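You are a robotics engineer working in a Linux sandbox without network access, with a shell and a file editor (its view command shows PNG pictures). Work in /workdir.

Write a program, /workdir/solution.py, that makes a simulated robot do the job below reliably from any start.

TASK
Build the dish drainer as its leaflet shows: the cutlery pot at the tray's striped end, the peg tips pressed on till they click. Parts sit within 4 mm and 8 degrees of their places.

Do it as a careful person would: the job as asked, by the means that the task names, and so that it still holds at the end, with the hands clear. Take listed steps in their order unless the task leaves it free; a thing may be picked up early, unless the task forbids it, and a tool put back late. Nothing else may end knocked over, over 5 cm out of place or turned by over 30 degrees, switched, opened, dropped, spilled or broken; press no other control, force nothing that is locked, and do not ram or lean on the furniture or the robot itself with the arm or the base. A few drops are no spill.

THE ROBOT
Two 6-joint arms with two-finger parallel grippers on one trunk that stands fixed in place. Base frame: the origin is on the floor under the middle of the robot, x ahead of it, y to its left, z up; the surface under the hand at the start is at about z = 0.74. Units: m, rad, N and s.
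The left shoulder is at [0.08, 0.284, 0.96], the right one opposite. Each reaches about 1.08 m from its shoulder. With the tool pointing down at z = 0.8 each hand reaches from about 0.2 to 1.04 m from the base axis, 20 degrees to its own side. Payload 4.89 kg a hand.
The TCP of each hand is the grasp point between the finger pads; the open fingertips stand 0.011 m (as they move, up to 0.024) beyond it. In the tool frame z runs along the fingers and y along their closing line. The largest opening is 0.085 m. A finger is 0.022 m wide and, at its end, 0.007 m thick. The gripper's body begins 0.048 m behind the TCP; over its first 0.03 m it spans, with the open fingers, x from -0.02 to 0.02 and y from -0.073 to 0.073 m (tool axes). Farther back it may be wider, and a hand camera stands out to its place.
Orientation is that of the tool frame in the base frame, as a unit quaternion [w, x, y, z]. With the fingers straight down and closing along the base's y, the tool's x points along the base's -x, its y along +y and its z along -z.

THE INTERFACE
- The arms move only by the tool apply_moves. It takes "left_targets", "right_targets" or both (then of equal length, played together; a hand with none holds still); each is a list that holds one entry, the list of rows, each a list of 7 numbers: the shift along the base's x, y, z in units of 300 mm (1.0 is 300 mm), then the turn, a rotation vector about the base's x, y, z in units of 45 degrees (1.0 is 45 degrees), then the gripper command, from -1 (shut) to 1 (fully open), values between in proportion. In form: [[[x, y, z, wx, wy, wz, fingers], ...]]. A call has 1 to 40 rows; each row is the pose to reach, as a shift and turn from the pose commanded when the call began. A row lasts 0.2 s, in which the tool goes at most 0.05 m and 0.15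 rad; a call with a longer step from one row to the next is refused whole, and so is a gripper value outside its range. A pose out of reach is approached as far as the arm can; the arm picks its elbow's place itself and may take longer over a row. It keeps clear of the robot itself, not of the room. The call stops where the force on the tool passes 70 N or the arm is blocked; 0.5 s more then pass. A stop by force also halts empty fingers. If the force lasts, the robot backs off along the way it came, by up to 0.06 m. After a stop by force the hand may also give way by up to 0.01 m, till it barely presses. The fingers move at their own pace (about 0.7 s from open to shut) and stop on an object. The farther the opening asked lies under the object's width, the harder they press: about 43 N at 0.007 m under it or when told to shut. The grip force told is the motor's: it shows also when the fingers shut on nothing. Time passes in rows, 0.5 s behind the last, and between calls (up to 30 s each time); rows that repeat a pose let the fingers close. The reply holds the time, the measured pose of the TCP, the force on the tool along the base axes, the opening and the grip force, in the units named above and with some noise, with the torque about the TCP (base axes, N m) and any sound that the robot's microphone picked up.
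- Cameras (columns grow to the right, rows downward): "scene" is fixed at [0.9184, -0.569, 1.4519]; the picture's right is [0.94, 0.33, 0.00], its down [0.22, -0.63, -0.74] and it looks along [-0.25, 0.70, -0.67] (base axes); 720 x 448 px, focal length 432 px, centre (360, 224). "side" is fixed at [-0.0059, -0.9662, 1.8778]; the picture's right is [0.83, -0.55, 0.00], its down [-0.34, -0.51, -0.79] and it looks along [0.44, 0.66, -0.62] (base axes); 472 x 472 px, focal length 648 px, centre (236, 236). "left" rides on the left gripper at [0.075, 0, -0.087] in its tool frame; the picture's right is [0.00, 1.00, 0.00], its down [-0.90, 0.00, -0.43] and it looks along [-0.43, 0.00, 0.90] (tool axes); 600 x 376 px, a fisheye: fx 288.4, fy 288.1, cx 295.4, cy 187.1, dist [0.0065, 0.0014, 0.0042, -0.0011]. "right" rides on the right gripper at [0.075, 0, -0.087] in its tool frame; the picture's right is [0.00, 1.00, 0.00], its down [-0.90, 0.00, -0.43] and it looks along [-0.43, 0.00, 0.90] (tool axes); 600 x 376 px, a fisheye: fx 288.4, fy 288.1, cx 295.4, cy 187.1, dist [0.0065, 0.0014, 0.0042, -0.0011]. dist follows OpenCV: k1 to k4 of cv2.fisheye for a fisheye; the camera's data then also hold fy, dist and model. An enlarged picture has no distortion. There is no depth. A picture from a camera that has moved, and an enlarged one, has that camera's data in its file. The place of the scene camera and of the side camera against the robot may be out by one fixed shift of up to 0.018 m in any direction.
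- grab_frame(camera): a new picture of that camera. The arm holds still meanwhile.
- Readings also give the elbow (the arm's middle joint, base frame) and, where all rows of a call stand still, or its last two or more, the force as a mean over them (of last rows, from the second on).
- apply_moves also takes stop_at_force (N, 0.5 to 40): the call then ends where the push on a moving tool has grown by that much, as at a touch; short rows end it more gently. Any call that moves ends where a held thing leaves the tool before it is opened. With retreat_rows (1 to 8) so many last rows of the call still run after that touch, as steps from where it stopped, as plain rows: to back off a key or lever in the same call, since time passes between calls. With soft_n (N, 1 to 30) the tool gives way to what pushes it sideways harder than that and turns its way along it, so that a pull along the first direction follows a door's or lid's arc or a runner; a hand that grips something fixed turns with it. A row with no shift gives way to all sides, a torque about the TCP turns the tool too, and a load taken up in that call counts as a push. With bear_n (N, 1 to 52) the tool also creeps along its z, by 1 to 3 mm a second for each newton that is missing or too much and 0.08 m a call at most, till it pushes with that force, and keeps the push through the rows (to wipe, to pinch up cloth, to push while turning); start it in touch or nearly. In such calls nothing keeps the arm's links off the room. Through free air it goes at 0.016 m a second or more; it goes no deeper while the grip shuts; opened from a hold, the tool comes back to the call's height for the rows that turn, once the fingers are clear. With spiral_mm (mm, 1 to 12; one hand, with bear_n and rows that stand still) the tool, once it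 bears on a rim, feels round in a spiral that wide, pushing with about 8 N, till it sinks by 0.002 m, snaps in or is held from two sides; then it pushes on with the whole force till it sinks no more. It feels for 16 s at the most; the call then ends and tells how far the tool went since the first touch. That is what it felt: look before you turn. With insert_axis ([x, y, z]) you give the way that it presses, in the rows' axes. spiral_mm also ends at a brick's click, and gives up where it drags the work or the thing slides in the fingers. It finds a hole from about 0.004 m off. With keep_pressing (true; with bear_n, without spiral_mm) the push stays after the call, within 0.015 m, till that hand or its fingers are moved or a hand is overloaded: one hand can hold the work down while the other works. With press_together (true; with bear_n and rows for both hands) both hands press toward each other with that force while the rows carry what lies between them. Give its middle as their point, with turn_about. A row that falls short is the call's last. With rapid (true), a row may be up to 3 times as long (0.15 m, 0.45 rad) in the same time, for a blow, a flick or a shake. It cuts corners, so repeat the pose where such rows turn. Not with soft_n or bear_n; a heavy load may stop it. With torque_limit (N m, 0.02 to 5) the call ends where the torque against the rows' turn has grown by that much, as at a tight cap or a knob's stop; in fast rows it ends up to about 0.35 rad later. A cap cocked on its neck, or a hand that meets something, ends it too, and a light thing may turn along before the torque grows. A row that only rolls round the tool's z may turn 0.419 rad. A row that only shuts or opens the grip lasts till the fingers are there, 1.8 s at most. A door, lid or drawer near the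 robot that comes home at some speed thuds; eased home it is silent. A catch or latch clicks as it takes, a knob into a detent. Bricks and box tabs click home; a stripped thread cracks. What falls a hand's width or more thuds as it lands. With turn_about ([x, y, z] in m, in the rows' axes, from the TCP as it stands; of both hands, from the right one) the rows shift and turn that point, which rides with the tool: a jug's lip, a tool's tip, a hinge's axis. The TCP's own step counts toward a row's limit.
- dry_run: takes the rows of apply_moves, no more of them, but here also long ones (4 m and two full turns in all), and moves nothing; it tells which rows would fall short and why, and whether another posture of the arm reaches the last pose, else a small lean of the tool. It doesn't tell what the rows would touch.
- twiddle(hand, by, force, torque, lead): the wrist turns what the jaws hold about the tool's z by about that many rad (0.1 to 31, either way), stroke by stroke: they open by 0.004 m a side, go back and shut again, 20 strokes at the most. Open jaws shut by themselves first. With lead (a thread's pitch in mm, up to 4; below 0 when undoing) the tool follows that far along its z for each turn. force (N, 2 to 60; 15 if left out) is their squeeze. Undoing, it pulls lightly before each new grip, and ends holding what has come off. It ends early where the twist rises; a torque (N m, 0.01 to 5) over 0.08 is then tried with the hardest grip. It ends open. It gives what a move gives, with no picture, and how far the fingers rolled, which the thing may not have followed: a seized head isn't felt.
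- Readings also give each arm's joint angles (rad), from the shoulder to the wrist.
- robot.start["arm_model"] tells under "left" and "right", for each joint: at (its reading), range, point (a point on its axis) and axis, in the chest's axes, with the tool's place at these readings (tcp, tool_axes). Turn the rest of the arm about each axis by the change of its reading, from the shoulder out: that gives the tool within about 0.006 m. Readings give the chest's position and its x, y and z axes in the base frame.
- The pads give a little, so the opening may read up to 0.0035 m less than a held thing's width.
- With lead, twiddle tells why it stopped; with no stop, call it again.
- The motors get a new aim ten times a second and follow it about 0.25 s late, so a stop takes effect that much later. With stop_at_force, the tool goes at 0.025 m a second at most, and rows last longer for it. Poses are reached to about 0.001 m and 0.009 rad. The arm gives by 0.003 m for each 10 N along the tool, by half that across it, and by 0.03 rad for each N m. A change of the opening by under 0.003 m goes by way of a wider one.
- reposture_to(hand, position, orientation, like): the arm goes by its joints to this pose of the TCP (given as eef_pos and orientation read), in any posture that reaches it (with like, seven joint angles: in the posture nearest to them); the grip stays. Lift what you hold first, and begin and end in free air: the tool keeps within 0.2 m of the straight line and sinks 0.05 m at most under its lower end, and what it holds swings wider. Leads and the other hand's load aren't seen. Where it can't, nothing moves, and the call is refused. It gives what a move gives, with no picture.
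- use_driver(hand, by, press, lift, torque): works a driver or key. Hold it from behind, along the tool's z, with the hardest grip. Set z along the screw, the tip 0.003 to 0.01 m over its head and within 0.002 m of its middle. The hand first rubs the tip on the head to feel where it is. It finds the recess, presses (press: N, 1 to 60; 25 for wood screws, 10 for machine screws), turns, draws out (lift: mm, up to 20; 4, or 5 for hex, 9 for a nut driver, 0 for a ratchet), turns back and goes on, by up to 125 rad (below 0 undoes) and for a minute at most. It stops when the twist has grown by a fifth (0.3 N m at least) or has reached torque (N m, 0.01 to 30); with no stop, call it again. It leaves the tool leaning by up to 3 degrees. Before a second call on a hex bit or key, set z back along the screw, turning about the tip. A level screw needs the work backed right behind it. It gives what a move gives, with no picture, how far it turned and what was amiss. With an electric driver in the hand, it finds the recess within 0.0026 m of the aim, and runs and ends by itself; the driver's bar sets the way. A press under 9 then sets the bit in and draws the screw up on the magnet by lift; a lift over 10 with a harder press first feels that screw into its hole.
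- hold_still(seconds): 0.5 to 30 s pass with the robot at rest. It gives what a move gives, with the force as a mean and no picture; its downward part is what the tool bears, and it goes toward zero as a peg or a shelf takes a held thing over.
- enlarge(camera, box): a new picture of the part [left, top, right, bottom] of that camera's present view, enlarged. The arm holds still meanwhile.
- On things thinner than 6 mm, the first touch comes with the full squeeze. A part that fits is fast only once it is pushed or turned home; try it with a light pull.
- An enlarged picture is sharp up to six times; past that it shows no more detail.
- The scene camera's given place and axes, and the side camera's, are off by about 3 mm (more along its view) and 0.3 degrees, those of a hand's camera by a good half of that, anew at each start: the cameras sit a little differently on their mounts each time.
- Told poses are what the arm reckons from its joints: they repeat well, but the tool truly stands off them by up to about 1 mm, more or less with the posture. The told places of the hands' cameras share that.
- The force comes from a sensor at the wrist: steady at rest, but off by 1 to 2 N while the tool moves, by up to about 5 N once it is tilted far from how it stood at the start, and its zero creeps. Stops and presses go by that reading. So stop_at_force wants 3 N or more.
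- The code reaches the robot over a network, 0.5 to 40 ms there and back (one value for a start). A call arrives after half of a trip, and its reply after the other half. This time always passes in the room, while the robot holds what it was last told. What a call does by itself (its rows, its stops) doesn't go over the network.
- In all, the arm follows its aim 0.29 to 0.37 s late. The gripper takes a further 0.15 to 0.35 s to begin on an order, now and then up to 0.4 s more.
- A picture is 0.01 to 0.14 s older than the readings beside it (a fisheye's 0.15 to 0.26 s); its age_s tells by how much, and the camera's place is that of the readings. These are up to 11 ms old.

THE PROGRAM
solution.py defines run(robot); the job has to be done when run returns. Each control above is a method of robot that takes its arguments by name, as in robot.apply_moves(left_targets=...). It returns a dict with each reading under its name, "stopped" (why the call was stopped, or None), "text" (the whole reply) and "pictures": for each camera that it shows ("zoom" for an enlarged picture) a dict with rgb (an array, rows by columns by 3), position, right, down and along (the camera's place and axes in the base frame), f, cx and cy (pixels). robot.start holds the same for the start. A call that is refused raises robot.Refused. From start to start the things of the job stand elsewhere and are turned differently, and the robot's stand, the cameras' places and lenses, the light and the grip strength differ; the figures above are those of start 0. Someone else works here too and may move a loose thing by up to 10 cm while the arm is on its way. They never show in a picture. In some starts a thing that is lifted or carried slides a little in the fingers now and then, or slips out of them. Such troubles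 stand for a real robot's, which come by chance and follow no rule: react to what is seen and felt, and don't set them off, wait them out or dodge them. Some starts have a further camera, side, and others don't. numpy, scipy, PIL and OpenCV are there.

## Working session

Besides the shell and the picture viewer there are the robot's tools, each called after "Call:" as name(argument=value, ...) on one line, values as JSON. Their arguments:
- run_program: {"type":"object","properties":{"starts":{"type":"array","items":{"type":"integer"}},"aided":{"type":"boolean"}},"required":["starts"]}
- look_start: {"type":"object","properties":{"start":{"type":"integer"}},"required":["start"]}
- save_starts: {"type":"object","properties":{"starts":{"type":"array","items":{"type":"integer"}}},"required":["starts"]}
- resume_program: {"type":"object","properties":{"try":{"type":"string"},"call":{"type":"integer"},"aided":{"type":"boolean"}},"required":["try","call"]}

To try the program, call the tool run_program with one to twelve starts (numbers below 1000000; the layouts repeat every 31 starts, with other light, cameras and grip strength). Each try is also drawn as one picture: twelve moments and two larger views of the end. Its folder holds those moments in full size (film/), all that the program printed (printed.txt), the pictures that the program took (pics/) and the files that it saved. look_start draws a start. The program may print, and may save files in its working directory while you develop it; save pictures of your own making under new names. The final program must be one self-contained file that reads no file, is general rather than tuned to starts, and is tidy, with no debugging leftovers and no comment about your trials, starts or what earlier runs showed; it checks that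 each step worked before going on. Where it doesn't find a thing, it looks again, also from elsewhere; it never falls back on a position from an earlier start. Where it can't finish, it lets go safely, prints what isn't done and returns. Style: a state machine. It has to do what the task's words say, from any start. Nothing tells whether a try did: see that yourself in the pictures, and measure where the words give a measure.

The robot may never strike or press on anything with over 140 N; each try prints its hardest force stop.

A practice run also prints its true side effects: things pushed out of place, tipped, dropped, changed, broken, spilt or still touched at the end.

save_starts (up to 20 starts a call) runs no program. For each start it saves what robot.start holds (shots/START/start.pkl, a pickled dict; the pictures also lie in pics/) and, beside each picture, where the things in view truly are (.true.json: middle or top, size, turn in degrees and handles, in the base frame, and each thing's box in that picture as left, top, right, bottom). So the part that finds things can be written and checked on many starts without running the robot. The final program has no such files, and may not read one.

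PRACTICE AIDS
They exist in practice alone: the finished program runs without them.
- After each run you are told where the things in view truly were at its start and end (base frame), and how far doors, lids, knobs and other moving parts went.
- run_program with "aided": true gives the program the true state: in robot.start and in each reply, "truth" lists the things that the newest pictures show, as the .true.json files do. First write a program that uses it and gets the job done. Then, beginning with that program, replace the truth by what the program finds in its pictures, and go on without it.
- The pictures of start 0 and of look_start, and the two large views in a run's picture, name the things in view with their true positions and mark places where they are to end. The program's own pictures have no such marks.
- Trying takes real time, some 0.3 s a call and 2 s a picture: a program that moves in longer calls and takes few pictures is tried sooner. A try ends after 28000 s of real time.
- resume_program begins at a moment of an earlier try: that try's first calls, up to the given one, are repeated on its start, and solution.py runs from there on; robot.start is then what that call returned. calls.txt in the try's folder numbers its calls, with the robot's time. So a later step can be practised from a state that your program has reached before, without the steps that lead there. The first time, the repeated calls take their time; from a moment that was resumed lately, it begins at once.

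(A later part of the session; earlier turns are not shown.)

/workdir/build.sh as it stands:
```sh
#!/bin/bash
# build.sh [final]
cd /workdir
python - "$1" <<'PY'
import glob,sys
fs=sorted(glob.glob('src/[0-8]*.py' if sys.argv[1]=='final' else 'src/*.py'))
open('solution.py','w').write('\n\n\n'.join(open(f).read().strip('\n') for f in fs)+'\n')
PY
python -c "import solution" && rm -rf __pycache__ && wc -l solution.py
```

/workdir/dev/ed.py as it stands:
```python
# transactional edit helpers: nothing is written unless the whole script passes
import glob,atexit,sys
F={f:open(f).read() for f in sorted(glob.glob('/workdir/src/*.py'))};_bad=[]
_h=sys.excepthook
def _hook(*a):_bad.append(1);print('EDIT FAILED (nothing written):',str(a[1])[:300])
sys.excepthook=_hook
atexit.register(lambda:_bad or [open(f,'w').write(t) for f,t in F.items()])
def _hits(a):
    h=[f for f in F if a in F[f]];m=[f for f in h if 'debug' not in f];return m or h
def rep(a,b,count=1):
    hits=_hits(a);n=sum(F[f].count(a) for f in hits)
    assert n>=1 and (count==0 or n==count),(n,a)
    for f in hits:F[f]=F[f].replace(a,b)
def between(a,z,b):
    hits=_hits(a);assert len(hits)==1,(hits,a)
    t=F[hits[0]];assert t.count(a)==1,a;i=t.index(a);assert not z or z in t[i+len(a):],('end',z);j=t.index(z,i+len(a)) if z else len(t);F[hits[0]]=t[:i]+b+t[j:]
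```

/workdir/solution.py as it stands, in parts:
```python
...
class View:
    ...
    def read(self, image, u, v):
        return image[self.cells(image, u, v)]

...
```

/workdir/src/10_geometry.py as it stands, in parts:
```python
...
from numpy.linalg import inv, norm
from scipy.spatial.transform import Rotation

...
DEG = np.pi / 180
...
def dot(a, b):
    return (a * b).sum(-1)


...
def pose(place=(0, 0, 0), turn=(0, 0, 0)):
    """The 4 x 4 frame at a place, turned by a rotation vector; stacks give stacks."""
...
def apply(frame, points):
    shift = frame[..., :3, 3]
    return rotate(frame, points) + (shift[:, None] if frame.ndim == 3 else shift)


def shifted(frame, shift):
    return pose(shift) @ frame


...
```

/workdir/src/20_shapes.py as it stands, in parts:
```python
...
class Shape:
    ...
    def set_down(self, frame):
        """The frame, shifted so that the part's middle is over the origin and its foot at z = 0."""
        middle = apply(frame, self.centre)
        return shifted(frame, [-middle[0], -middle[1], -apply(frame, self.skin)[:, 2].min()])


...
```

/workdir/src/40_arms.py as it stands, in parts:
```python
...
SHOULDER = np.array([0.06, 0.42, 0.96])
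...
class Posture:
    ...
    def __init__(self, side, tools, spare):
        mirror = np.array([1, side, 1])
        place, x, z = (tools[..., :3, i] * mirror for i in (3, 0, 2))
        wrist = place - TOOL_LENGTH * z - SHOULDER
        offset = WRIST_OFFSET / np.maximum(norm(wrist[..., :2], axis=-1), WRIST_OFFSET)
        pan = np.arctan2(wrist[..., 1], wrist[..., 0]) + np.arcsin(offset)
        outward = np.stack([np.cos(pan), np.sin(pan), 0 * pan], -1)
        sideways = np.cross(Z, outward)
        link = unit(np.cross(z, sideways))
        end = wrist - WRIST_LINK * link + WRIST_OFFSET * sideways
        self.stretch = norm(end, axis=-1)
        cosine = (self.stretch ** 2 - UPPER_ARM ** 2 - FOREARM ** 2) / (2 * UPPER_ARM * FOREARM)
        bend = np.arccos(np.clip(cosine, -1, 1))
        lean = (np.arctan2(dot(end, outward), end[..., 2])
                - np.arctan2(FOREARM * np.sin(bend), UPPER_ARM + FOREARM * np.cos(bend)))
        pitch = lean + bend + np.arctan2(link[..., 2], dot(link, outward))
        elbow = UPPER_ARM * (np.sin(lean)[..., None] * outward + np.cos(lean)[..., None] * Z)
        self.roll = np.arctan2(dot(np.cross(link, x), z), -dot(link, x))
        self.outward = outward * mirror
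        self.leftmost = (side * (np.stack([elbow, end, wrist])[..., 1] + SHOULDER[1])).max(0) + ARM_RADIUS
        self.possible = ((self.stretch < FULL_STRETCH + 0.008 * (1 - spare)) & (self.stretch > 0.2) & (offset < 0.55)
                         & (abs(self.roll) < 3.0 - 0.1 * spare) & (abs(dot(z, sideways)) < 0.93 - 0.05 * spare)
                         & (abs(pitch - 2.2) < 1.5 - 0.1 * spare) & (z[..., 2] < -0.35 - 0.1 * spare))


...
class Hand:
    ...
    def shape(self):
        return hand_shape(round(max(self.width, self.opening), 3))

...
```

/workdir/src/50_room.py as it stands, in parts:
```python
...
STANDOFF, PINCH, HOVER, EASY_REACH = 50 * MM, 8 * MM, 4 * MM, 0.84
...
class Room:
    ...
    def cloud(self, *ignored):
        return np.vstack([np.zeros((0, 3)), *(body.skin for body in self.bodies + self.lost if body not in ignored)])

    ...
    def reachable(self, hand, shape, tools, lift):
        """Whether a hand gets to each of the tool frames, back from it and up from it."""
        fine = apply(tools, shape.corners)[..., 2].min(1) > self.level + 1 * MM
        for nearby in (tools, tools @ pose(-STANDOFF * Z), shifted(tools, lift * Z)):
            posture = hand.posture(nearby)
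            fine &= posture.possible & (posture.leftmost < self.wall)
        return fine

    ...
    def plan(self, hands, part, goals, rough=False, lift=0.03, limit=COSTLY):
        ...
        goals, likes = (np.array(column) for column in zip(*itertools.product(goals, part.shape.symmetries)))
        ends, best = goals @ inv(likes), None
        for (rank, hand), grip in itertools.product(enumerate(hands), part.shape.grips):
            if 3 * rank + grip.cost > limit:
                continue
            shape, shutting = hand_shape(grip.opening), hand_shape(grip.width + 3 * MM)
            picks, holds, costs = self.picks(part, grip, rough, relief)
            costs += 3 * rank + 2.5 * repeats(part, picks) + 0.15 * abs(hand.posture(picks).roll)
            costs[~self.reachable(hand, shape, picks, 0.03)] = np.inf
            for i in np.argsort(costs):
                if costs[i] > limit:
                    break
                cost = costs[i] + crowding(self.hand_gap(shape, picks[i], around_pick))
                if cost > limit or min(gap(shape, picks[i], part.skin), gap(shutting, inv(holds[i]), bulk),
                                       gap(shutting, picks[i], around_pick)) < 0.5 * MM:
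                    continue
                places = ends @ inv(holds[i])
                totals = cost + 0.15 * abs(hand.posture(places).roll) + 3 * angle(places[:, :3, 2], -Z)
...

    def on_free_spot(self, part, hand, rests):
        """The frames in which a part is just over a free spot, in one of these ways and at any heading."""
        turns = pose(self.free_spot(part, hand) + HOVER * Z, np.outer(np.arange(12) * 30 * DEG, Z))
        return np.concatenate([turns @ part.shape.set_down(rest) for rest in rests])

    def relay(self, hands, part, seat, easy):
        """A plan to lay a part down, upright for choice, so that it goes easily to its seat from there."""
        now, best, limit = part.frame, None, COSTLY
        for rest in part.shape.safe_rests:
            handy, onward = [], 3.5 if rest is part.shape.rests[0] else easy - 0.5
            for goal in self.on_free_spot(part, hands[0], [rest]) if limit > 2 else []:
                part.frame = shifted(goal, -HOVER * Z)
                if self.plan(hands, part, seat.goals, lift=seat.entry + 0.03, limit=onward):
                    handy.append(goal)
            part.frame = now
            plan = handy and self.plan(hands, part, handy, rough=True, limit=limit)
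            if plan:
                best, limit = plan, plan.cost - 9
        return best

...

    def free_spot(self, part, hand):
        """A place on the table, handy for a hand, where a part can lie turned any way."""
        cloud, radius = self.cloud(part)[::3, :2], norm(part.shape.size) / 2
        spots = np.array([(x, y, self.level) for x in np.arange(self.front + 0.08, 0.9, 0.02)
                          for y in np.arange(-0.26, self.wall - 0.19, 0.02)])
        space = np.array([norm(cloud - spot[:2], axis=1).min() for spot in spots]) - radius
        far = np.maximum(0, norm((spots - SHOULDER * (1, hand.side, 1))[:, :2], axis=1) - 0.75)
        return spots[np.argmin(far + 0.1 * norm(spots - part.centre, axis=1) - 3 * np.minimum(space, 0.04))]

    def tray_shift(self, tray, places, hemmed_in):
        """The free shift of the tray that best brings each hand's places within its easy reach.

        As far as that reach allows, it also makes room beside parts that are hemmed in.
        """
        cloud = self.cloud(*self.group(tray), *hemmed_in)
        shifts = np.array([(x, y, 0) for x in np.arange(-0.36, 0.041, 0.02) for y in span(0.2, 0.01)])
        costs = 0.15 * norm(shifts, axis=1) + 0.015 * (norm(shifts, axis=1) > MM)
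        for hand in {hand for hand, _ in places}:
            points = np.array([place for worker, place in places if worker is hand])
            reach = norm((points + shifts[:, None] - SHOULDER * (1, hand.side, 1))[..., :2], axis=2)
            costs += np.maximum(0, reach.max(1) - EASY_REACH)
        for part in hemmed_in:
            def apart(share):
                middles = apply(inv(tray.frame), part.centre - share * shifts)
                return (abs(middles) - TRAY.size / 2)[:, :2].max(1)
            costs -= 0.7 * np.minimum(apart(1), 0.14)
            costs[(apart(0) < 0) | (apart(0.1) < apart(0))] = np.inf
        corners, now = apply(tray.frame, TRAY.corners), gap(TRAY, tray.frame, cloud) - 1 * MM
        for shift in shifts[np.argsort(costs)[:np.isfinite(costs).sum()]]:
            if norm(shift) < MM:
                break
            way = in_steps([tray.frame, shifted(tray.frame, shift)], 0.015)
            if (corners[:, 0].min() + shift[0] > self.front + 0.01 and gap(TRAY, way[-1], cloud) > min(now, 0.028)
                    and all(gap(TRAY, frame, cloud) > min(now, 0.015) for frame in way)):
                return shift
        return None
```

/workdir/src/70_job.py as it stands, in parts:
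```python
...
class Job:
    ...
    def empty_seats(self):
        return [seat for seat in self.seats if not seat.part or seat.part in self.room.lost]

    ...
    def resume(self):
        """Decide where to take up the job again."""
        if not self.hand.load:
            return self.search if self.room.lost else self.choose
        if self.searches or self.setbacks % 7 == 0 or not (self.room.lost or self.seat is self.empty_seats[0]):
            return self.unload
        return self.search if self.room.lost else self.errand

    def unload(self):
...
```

View /workdir/runs/024_start20/film.png

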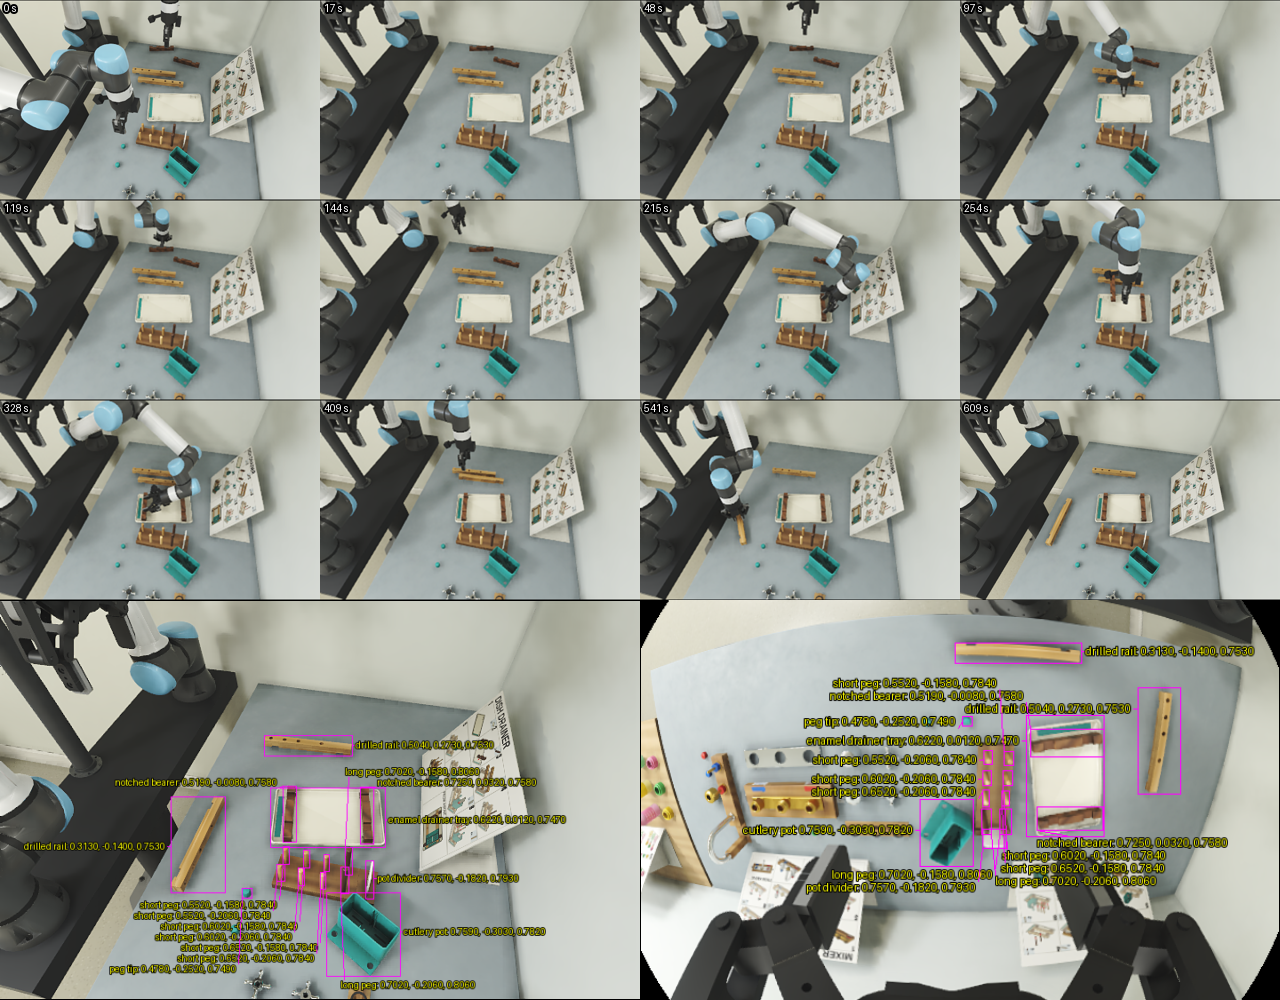

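```bash
cd /workdir/dev; export OMP_NUM_THREADS=1; sed -n 1,30p ../src/10_geometry.py; grep -n "free_spot" ../src/*.py; cat > e5.py <<'E'
from ed import *
between('    def on_free_spot(self, part, hand, rests):','    def relay','''    def on_free_spots(self, part, hand, rests):
        """For each of these ways of lying and each heading, a frame just over a free and handy spot."""
        things, frames = cKDTree(self.cloud(part)[:, :2]), []
        spots = np.array([(x, y, self.level + HOVER) for x in np.arange(self.front + 0.08, 0.9, 0.02)
                          for y in np.arange(-0.26, self.wall - 0.19, 0.02)])
        reach = norm((spots - SHOULDER * (1, hand.side, 1))[:, :2], axis=1)
        costs = abs(reach - np.clip(reach, 0.45, 0.75)) + 0.1 * norm(spots - part.centre, axis=1)
        for rest, heading in itertools.product(rests, range(0, 360, 30)):
            frame = pose(turn=heading * DEG * Z) @ part.shape.set_down(rest)
            shadow = np.unique(np.round(apply(frame, part.shape.skin)[:, :2] / 0.02), axis=0) * 0.02
            space = things.query(spots[:, None, :2] + shadow, distance_upper_bound=0.08)[0].min(1).clip(0, 0.08)
            frames.append(shifted(frame, spots[np.argmin(costs + 60 * (0.08 - space) ** 2 - 0.5 * space)]))
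        return np.array(frames)

''')
between('    def free_spot(self, part, hand):','    def tray_shift','')
rep('self.on_free_spot(','self.on_free_spots(',0)
rep('from scipy.spatial.transform import Rotation','from scipy.spatial import cKDTree\nfrom scipy.spatial.transform import Rotation')
rep('''                         & (abs(pitch - 2.2) < 1.5 - 0.1 * spare) & (z[..., 2] < -0.35 - 0.1 * spare))''','''                         & (abs(pitch - 2.2) < 1.5 - 0.1 * spare) & (z[..., 2] < -0.35 - 0.1 * spare)
                         & (from_other_arm > 0.3 + 0.03 * spare))''')
rep('''        self.roll = np.arctan2(dot(np.cross(link, x), z), -dot(link, x))
''','''        from_other_arm = norm(wrist[..., :2] + (0, 2 * SHOULDER[1]), axis=-1)
        self.roll = np.arctan2(dot(np.cross(link, x), z), -dot(link, x))
''')
rep('''        if self.searches or self.setbacks % 7 == 0 or not (self.room.lost or self.seat is self.empty_seats[0]):
            return self.unload
        return self.search if self.room.lost else self.errand
''','''        if self.searches or self.setbacks % 7 == 0 or self.errand != self.carry:
            return self.unload
        return self.search if self.room.lost else self.carry if self.seat is self.empty_seats[0] else self.unload
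''')
E
python e5.py; cd ..; time python dev/sim.py "range(31)" | cut -c1-150
```

```text
"""Build the dish drainer in the order of its leaflet.

The left hand lays the bearers and the rails; the right hand sets the long pegs, the pot, the
tips, the divider and the short pegs. Parts are found by fitting their outlines to the edges in
the hand cameras' pictures. The state machine is the class Job at the end of the file.
"""
import itertools
import re
from collections import namedtuple
from functools import cached_property, lru_cache

import cv2
import numpy as np
from numpy.linalg import inv, norm
from scipy.spatial.transform import Rotation

MM = 0.001
DEG = np.pi / 180
X, Y, Z = np.eye(3)
DICE = np.random.default_rng(0)


# ------------------------------------------------------------------------------------ geometry

def unit(v):
    return v / (norm(v, axis=-1, keepdims=True) + 1e-12)


def dot(a, b):
    return (a * b).sum(-1)
../src/50_room.py:185:    def on_free_spot(self, part, hand, rests):
../src/50_room.py:187:        turns = pose(self.free_spot(part, hand) + HOVER * Z, np.outer(np.arange(12) * 30 * DEG, Z))
../src/50_room.py:195:            for goal in self.on_free_spot(part, hands[0], [rest]) if limit > 2 else []:
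../src/50_room.py:208:            goals = [goal for goal in self.on_free_spot(part, hands[0], [rest]) if gap(part.shape, goal, part.skin) > 0
../src/50_room.py:269:        goals = self.on_free_spot(part, hand, part.shape.safe_rests)
../src/50_room.py:271:        as_it_hangs = self.on_free_spot(part, hand, [part.frame])[0]
../src/50_room.py:341:    def free_spot(self, part, hand):
0 16 tray[-22.  -3.] bear:l30°c6 RELAY rail:l0°c0 RELAY rail:l0°c0 divi:r10°c2 9s
1 16 bear:l30°c6 7s
2 16 tray[-8. -1.] tray[-10.   0.] bear:l20°c5 10s
3 16 tray[-20.  -8.] bear:l20°c5 divi:r10°c5 6s
4 16 tray[-10.  -1.] bear:l30°c7 7s
5 16 tray[-18.   3.] bear:l30°c6 divi:r10°c5 6s
6 16 bear:l0°c2 bear:l30°c7 6s
7 16 tray[-20.  -6.] bear:l20°c5 RELAY rail:l25°c9 divi:r10°c5 7s
8 16 tray[-10.  -1.] bear:l20°c5 pot:r10°c7 6s
9 16 tray[-20.  -3.] RELAY bear:l18°c7 RELAY rail:l0°c0 RELAY rail:l27°c10 long:r10°c2 divi:r10°c5 9s
10 16 tray[-26.  -2.] bear:l30°c7 bear:l10°c3 divi:r10°c5 8s
11 16 tray[-20.  -4.] bear:l10°c2 bear:l38°c8 6s
12 16 tray[-16.  -8.] bear:l20°c5 5s
13 16 tray[-2. -3.] bear:l20°c3 bear:l10°c3 6s
14 16 tray[-14.  -5.] bear:l20°c5 divi:r10°c5 5s
15 16 tray[-2.  0.] bear:l20°c5 tray[-18.   0.] 12s
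16 16 tray[-14.  -3.] 6s
17 16 tray[-16.   2.] bear:l10°c3 bear:l30°c7 divi:r10°c5 shor:r10°c2 shor:r10°c2 13s
18 16 tray[-18.   0.] bear:l10°c3 RELAY rail:l0°c0 divi:r10°c2 8s
19 16 tray[-22.  -7.] bear:l20°c5 RELAY rail:l15°c5 8s
20 16 tray[-6. -2.] bear:l30°c7 bear:l10°c3 8s
21 16 tray[-6. -1.] tray[-12.   0.] pot:r10°c2 11s
22 16 tray[-20.  -1.] bear:l20°c5 7s
23 16 tray[-8. -3.] bear:l10°c2 bear:l30°c7 7s
24 16 tray[-6. -7.] bear:l20°c5 6s
25 16 tray[-20. -11.] RELAY bear:l25°c8 long:r10°c2 long:r10°c2 pot:r10°c2 divi:r20°c6 6s
26 16 tray[-24.   0.] bear:l38°c8 pot:r10°c2 7s
27 16 tray[-16.  -1.] bear:l20°c5 rail:r20°c7 RELAY rail:l0°c0 pot:r20°c4 divi:r10°c5 8s
28 16 tray[-4. -5.] bear:l30°c6 rail:r0°c3 8s
29 16 tray[-4. -2.] bear:l10°c2 8s
30 16 tray[-6. -5.] bear:l30°c7 tray[-12.   0.] 11s
real	3m59.458s
user	3m46.814s
sys	0m0.360s
```

```bash
cd /workdir; export OMP_NUM_THREADS=1; timeout 570 python dev/drops.py "[0,2,4,6,7,9,10]" 5 v | cut -c1-150
```

```text
  0 0 L26 rest1 z-1 tilt10 set_a:l c10 carry:l c0
  0 1 L14 rest1 z6 tilt3 intray carry:l c8
  0 2 L25 rest0 z26 tilt0 carry:l c0
  0 3 L25 rest0 z26 tilt0 carry:l c0
  0 4 L22 rest2 z0 tilt14 set_a:l c6 69s set_a:l c2 22s carry:l c8
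bearer 5 / 5 98s
  2 0 L7 rest2 z-0 tilt11 intray set_a:l c6 46s carry:l c0
  2 1 L0 rest1 z0 tilt0 set_a:l c6 28s carry:l c0
  2 2 L26 rest3 z31 tilt0 intray set_a:l c6 269s set_a:l c6 21s carry:l c0
  2 3 L24 rest1 z1 tilt3 set_a:l c6 63s carry:l c0
  2 4 L22 rest2 z0 tilt0 set_a:l c8 25s carry:l c0
rail 5 / 5 451s
  4 0 L27 rest1 z2 tilt26 intray carry:r c5
  4 1 L29 rest1 z-2 tilt26 carry:r c7
  4 2 L3 rest1 z20 tilt26 carry:r c6
  4 3 L4 rest1 z29 tilt32 carry:r c4
  4 4 L23 rest1 z42 tilt0 intray carry:r c9
long peg 5 / 5 4s
```

```bash
cd /workdir/dev; export OMP_NUM_THREADS=1; cat > e6.py <<'E'
from ed import *
rep('''            costs[~self.reachable(hand, shape, picks, 0.03)] = np.inf
''','''            too_level = (inv(holds)[:, :3, 2] @ ends[:, 2, :3].T).min(1) > -0.45
            costs[too_level | ~self.reachable(hand, shape, picks, 0.03)] = np.inf
''')
E
python e6.py; cd ..; timeout 570 python dev/drops.py "[2,6,7,9,10]" 5 v | cut -c1-150
```

```text
  2 0 L7 rest2 z-0 tilt11 intray set_a:l c6 carry:l c0
  2 1 L0 rest1 z0 tilt0 set_a:l c6 carry:l c0
  2 2 L26 rest3 z31 tilt0 intray set_a:l c6 19s set_a:l c6 carry:l c0
  2 3 L24 rest1 z1 tilt3 set_a:l c6 carry:l c0
  2 4 L22 rest2 z0 tilt0 set_a:l c9 carry:l c0
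rail 5 / 5 45s
  6 0 L23 rest3 z42 tilt0 intray set_a:r c7 18s carry:r c0
  6 1 L30 rest2 z0 tilt0 set_a:r c6 carry:r c0
  6 2 L18 rest1 z0 tilt0 set_a:r c13 10s carry:r c0
  6 3 L10 rest3 z0 tilt0 set_a:r c7 19s carry:r c0
  6 4 L28 rest2 z42 tilt0 intray set_a:r c13 10s carry:r c0
pot 5 / 5 60s
  7 0 L23 rest1 z4 tilt0 intray carry(tip):r c0
  7 1 L29 rest2 z0 tilt0 set_a:r c7 set_a:r c7 carry:r c0
  7 2 L5 rest1 z0 tilt0 set_a:r c6 carry:r c0
  7 3 L6 rest1 z0 tilt0 set_a:r c7 carry:r c0
  7 4 L3 rest2 z0 tilt0 set_a:r c8 set_a:r c6 carry:r c0
tip 5 / 5 20s
  9 0 L20 rest1 z-1 tilt19 carry:r c9
  9 1 L7 rest2 z42 tilt0 intray drag_:r c-3[ 8. -1.] set_a:r c14 12s set_a:r c3 8s carry:r c11
  9 2 L16 rest2 z3 tilt19 carry:l c12
  9 3 L30 rest2 z0 tilt19 carry:r c5
  9 4 L24 rest2 z0 tilt0 carry:r c10
divider 5 / 5 26s
  10 0 L5 rest1 z-1 tilt17 carry:r c12
  10 1 L13 rest1 z3 tilt11 set_a:r c0 carry:r c6
  10 2 L28 rest1 z2 tilt17 carry:r c9
  10 3 L9 rest1 z42 tilt0 intray carry:r c11
  10 4 L12 rest1 z0 tilt0 set_a:l c10 carry:r c7
short peg 5 / 5 17s
```

```bash
cd /workdir && ./build.sh final && wc solution.py && cp solution.py dev/bak/final_025.py && cp -r src dev/bak/src_025 && python -c "import ast;ast.parse(open('solution.py').read())" && awk '{ if (length($0)>120) print FILENAME": "FNR": "length($0) }' solution.py | head; grep -n -i -E "debug|FORCE\b|trial|truth|todo|open\(|pickle|imwrite|start [0-9]" solution.py | head -30; cat dev/end022.txt | head -30; cat dev/endcheck.py
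```

```text
2087 solution.py
  2087  13230 104558 solution.py
863:    def feel_to(self, tool, force, step=4 * MM):
864:        """Go slowly to a tool frame. Tell whether nothing pushed back with this force on the way."""
865:        return self.play(in_steps([self.tool, tool], step), stop_at_force=force)
867:    def press_down(self, force):
868:        self.play([self.tool] * 4, bear_n=force, insert_axis=[0, 0, -1])
112 592,67,-85 B 581,171,-85 603,-38,95 R 642,71,-84 542,62,-84 S 539,92 639,101 534,137 634,146 530,181 629,191 L 547,17 646,26 P 600,-8,-84 D 602,-24,-84 T 547,17
113 624,13,-168 B 727,33,-168 522,-11,-168 R 635,-38,-168 615,60,-168 S 645,67 664,-31 688,76 708,-22 732,86 752,-13 L 571,51 590,-48 P 550,-5,-169 D 535,-8,-169 T 571,51
114 623,46,-79 B 645,-56,101 604,150,-79 R 674,57,-79 575,37,-79 S 569,67 668,86 561,111 659,131 552,155 651,175 L 584,-7 683,13 P 639,-27,-79 D 642,-43,-79 T 683,13
115 614,40,-87 B 608,144,93 619,-65,93 R 663,42,-87 564,37,-87 S 562,66 662,72 560,111 659,116 558,157 657,162 L 566,-9 666,-3 P 617,-37,-87 D 618,-53,-87 T 566,-9
116 612,47,-93 B 607,-57,87 618,153,-93 R 563,50,-93 663,45,-93 S 565,79 664,75 567,125 666,120 569,170 668,165 L 561,5 661,0 P 610,-28,-93 D 610,-44,-93 T 661,0
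117 599,41,-169 B 702,62,-169 496,20,-169 R 589,90,-168 609,-8,-168 S 618,96 638,-2 662,106 682,7 706,114 726,16 L 545,81 564,-18 P 524,25,-169 D 508,23,-169 T 564,-18
118 684,-48,-152 B 776,3,-152 592,-97,28 R 660,-3,-152 708,-91,-152 S 687,11 735,-77 726,33 774,-56 766,54 814,-34 L 620,-25 668,-113 P 617,-83,-152 D 602,-90,-152 T 620,-25
119 605,39,-97 B 592,-66,-97 618,143,-97 R 655,33,-97 556,45,-97 S 559,75 658,62 565,120 664,107 571,164 670,152 L 550,0 649,-12 P 596,-37,-97 D 594,-53,-97 T 550,0
120 627,60,153 B 533,108,-27 720,13,153 R 603,16,153 649,105,153 S 676,92 630,3 716,71 670,-18 756,51 710,-38 L 609,126 563,37 P 559,97,152 D 545,104,-28 T 609,126
121 567,96,175 B 672,87,175 462,106,-5 R 572,146,175 562,46,175 S 601,144 592,43 646,139 637,40 691,135 681,36 L 527,150 517,50 P 492,103,174 D 476,105,174 T 527,150
123 609,43,-91 B 612,148,-91 607,-62,89 R 560,43,-91 659,42,-91 S 560,73 660,72 561,119 661,117 562,163 662,162 L 559,-1 658,-3 P 609,-33,-91 D 608,-49,-91 T 559,-1
import numpy as np,sys
N={'B':[(105,0),(-105,0)],'R':[(0,50),(0,-50)],'S':[(x,y) for x in(-30,-75,-120) for y in(50,-50)],'L':[(45,50),(45,-50)],'P':[(75.5,0)],'D':[(92,0)],'T':[(45,50),(45,-50)]}
for l in open(sys.argv[1]):
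    w=l.split();tx,ty,ta=map(float,w[1].split(','));a=np.radians(ta);R=np.array([[np.cos(a),np.sin(a)],[-np.sin(a),np.cos(a)]]);e=[];t=[]
    for x in w[2:]:
        if x in N:k=x;continue
        v=list(map(float,x.split(',')));p=R@(np.array(v[:2])-(tx,ty));e.append((min(np.linalg.norm(p-n) for n in N[k]),k))
        if len(v)>2:m=180 if k in'BD' else 360;t.append(abs((v[2]-ta+m/2)%m-m/2))
    print(w[0],'worst %.1f mm (%s)'%max(e),'turn %.0f deg'%max(t),len(e))
```

```bash
cd /workdir && diff dev/bak/final_021.py solution.py | head -500
```

```text
14a15
> from scipy.spatial import cKDTree
779a781
>         from_other_arm = norm(wrist[..., :2] + (0, 2 * SHOULDER[1]), axis=-1)
785c787,788
<                          & (abs(pitch - 2.2) < 1.5 - 0.1 * spare) & (z[..., 2] < -0.35 - 0.1 * spare))
---
>                          & (abs(pitch - 2.2) < 1.5 - 0.1 * spare) & (z[..., 2] < -0.35 - 0.1 * spare)
>                          & (from_other_arm > 0.3 + 0.03 * spare))
974a978,985
> def hemming(part, others):
>     """How closely other bodies stand round the middle of a part: up to 1 for each of them."""
>     middle = part.centre
>     clouds = (other.skin for other in others if other.distance(middle[None])[0] < 0.07)
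>     return sum((1 - gap(part.shape, part.frame, cloud[norm(cloud - middle, axis=1) < 0.07], 0.05) / 0.05) ** 2
>                for cloud in clouds)
> 
> 
1094c1105,1106
<             costs[~self.reachable(hand, shape, picks, 0.03)] = np.inf
---
>             too_level = (inv(holds)[:, :3, 2] @ ends[:, 2, :3].T).min(1) > -0.45
>             costs[too_level | ~self.reachable(hand, shape, picks, 0.03)] = np.inf
1114,1117c1126,1138
<     def on_free_spot(self, part, hand, rests):
<         """The frames in which a part is just over a free spot, in one of these ways and at any heading."""
<         turns = pose(self.free_spot(part, hand) + HOVER * Z, np.outer(np.arange(12) * 30 * DEG, Z))
<         return np.concatenate([turns @ part.shape.set_down(rest) for rest in rests])
---
>     def on_free_spots(self, part, hand, rests):
>         """For each of these ways of lying and each heading, a frame just over a free and handy spot."""
>         things, frames = cKDTree(self.cloud(part)[:, :2]), []
>         spots = np.array([(x, y, self.level + HOVER) for x in np.arange(self.front + 0.08, 0.9, 0.02)
>                           for y in np.arange(-0.26, self.wall - 0.19, 0.02)])
>         reach = norm((spots - SHOULDER * (1, hand.side, 1))[:, :2], axis=1)
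>         costs = abs(reach - np.clip(reach, 0.45, 0.75)) + 0.1 * norm(spots - part.centre, axis=1)
>         for rest, heading in itertools.product(rests, range(0, 360, 30)):
>             frame = pose(turn=heading * DEG * Z) @ part.shape.set_down(rest)
>             shadow = np.unique(np.round(apply(frame, part.shape.skin)[:, :2] / 0.02), axis=0) * 0.02
>             space = things.query(spots[:, None, :2] + shadow, distance_upper_bound=0.08)[0].min(1).clip(0, 0.08)
>             frames.append(shifted(frame, spots[np.argmin(costs + 60 * (0.08 - space) ** 2 - 0.5 * space)]))
>         return np.array(frames)
1124c1145
<             for goal in self.on_free_spot(part, hands[0], [rest]) if limit > 2 else []:
---
>             for goal in self.on_free_spots(part, hands[0], [rest]) if limit > 2 else []:
1137c1158
<             goals = [goal for goal in self.on_free_spot(part, hands[0], [rest]) if gap(part.shape, goal, part.skin) > 0
---
>             goals = [goal for goal in self.on_free_spots(part, hands[0], [rest]) if gap(part.shape, goal, part.skin) > 0
1144,1148c1165,1171
<     def drag(self, hand, part):
<         """A plan to slide or topple a hemmed-in divider into the open, under the shut fingers."""
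<         cloud, relief, shape = self.cloud(part), self.relief(part), hand_shape(0)
<         now, heights = gap(part.shape, part.frame, cloud), part.skin[:, 2]
<         if part.shape is not DIVIDER or part.base or now > 0.015:
---
>     def lies_low(self, body):
>         return body.skin[:, 2].max() < self.level + 0.036
> 
>     def drag(self, hands, part):
>         """A plan to make room round a hemmed-in part, by sliding it or a neighbour under the shut fingers."""
>         neighbours = [other for other in self.bodies if other is not part and hemming(part, [other]) > 0.45]
>         if part.base or not neighbours or not (part.shape is DIVIDER or self.lies_low(part)):
1149a1173,1180
>         plans = [self.slide(hands, body, part) for body in [part, *neighbours] if not body.base
>                  and (body.shape is DIVIDER or (body.shape in (BEARER, RAIL) and self.lies_low(body)))]
>         return min(filter(None, plans), key=lambda plan: plan.cost + 0.2 * (plan.part is not part), default=None)
> 
>     def ways_out(self, body, part):
>         """The straight ways for a body over the table that make room round a part, cheapest first, with costs."""
>         relief, others = self.relief(body), [other for other in self.bodies if other not in (body, part)]
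>         core = body.skin + np.clip(0.2 * (body.centre - body.skin), -4 * MM, 4 * MM)
1151,1152c1182,1183
<         def gain(way):
<             points = apply(way, part.centre + 0.8 * (part.skin - part.centre))
---
>         def cost(way):
>             points, there = apply(way, core), body.moved(way[-1])
1154,1160c1185,1200
<             return (gap(part.shape, way[-1] @ part.frame, cloud) - now - 0.1 * norm(way[-1, :3, 3])
<                     - 30 * (buried.max() - buried[0]) + DICE.uniform(0, 2 * MM * len(part.tried_picks)))
< 
<         ways = [pose(np.outer(np.linspace(0, 1, 12), shift)) for shift in grid(np.zeros(3), 0.14, 0.14, 0.01)]
<         gains = [gain(way) for way in ways]
<         flat = abs(part.frame[2, 1]) > 0.8
<         top = part.centre + 2 * MM * Z if flat else part.skin[heights > heights.max() - 5 * MM].mean(0)
---
>             astray = there.centre[0] < self.front + 0.04 or points[-1, :, 1].max() > self.wall
>             return (hemming(there, others) + (body is not part and hemming(part, [there])) + 3 * astray
>                     + 3 * norm(way[-1, :3, 3]) + (buried.max() - buried[0]) / MM)
> 
>         ways = [pose(np.outer(np.linspace(0, 1, 12), shift)) for shift in grid(np.zeros(3), 0.14, 0.14, 0.01)
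>                 if norm(shift) > 0.012]
>         costs = np.array([cost(way) for way in ways]) - cost(ways[0][:1])
>         costs -= DICE.uniform(0, 0.07 * len(body.tried_picks), len(ways))
>         return [(ways[i], costs[i]) for i in np.argsort(costs)[:60] if costs[i] < -0.1]
> 
>     def slide(self, hands, body, part):
>         """A plan to slide or topple a body along the best way out that a hand can go."""
>         cloud, shape, skin = self.cloud(body), hand_shape(0), body.skin
>         if body.shape is not DIVIDER or abs(body.frame[2, 1]) > 0.8:
>             skin = skin[norm((skin - body.centre)[:, :2], axis=1) < 0.02]
>         top = skin[skin[:, 2] > skin[:, 2].max() - 3.5 * MM].mean(0)
1163,1168c1203,1207
<         touches = [tool for tool in touches if not repeats(part, tool) and self.hand_gap(shape, tool, cloud) > 2 * MM]
<         for way in (ways[i] for i in np.argsort(gains)[::-1] if gains[i] > 3 * MM):
<             for tool in touches:
<                 if (self.reachable(hand, shape, way @ tool, 0.03).all()
<                         and all(self.hand_gap(shape, step, cloud) > 2 * MM for step in way @ tool)):
<                     return Plan(0, hand, part, Grip(None, None, 0, 0, 0), tool, None, way[-1] @ part.frame)
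---
>         touches = [tool for tool in touches if not repeats(body, tool) and self.hand_gap(shape, tool, cloud) > 2 * MM]
>         for (way, cost), hand, tool in itertools.product(self.ways_out(body, part), hands, touches):
>             if (self.reachable(hand, shape, way @ tool, 0.03).all()
>                     and all(self.hand_gap(shape, step, cloud) > 2 * MM for step in way @ tool)):
>                 return Plan(cost, hand, body, Grip(None, None, 0, 0, 0), tool, None, way[-1] @ body.frame)
1180c1219
<         goals = self.on_free_spot(part, hand, part.shape.safe_rests)
---
>         goals = self.on_free_spots(part, hand, part.shape.safe_rests)
1182c1221
<         as_it_hangs = self.on_free_spot(part, hand, [part.frame])[0]
---
>         as_it_hangs = self.on_free_spots(part, hand, [part.frame])[0]
1252,1260d1290
<     def free_spot(self, part, hand):
<         """A place on the table, handy for a hand, where a part can lie turned any way."""
<         cloud, radius = self.cloud(part)[::3, :2], norm(part.shape.size) / 2
<         spots = np.array([(x, y, self.level) for x in np.arange(self.front + 0.08, 0.9, 0.02)
<                           for y in np.arange(-0.26, self.wall - 0.19, 0.02)])
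<         space = np.array([norm(cloud - spot[:2], axis=1).min() for spot in spots]) - radius
<         far = np.maximum(0, norm((spots - SHOULDER * (1, hand.side, 1))[:, :2], axis=1) - 0.75)
<         return spots[np.argmin(far + 0.1 * norm(spots - part.centre, axis=1) - 3 * np.minimum(space, 0.04))]
< 
1292c1322
< RECOGNISED, CERTAIN = 0.6, 0.85
---
> RECOGNISED, CLEAR, CERTAIN = 0.6, 0.75, 0.85
1383c1413
<     """Likely frames of a part that stands upright on the table."""
---
>     """Likely frames of a part that stands upright on the table; along its length they are least sure."""
1385c1415,1416
<     return best_motions(views, body, coloured_motions(views, body, places, [0], room.bodies), 10)
---
>     frames = best_motions(views, body, coloured_motions(views, body, places, [0], room.bodies), 10)
>     return frames + [frame @ pose(slide * shape.size * X) for frame in frames[:3] for slide in (-0.035, 0.035)]
1432c1463
< def sightings(room, views, body, frames, loose):
---
> def sightings(room, views, body, frames, loose, enough=RECOGNISED):
1441c1472
<         if min(found.share, trust) > RECOGNISED and not there.doubles(room.bodies):
---
>         if min(found.share, trust) > enough and not there.doubles(room.bodies):
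1445a1477,1484
> def standing_sightings(room, views, body, places):
>     """The sightings of an upright body. Glare may hide its colour in some views, so each is also tried alone."""
>     seen = sightings(room, views, body, standing_frames(room, views, body.shape, places), ON_TABLE)
>     for view in views:
>         seen = seen or sightings(room, views, body, standing_frames(room, [view], body.shape, places), ON_TABLE, CLEAR)
>     return seen
> 
> 
1480c1519
<     for good_enough, tries in ((0.92, [np.zeros(6)]), (0.75, nudges)):
---
>     for good_enough, tries in ((0.92, [np.zeros(6)]), (CLEAR, nudges)):
1779c1818
<                 drag = room.drag(hands[0], part)
---
>                 drag = room.drag(hands, part)
1805,1806c1844
<             frames = standing_frames(room, views, body.shape, room.places())
<             for frame in sightings(room, views, body, frames, ON_TABLE)[:1]:
---
>             for frame in standing_sightings(room, views, body, room.places())[:1]:
1971c2009
<         if self.searches or self.setbacks % 7 == 0 or not (self.room.lost or self.seat is self.empty_seats[0]):
---
>         if self.searches or self.setbacks % 7 == 0 or self.errand != self.carry:
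1973c2011
<         return self.search if self.room.lost else self.errand
---
>         return self.search if self.room.lost else self.carry if self.seat is self.empty_seats[0] else self.unload
2000c2038
<             seen = sightings(room, views, body, standing_frames(room, views, body.shape, places), ON_TABLE)
---
>             seen = standing_sightings(room, views, body, places)
```

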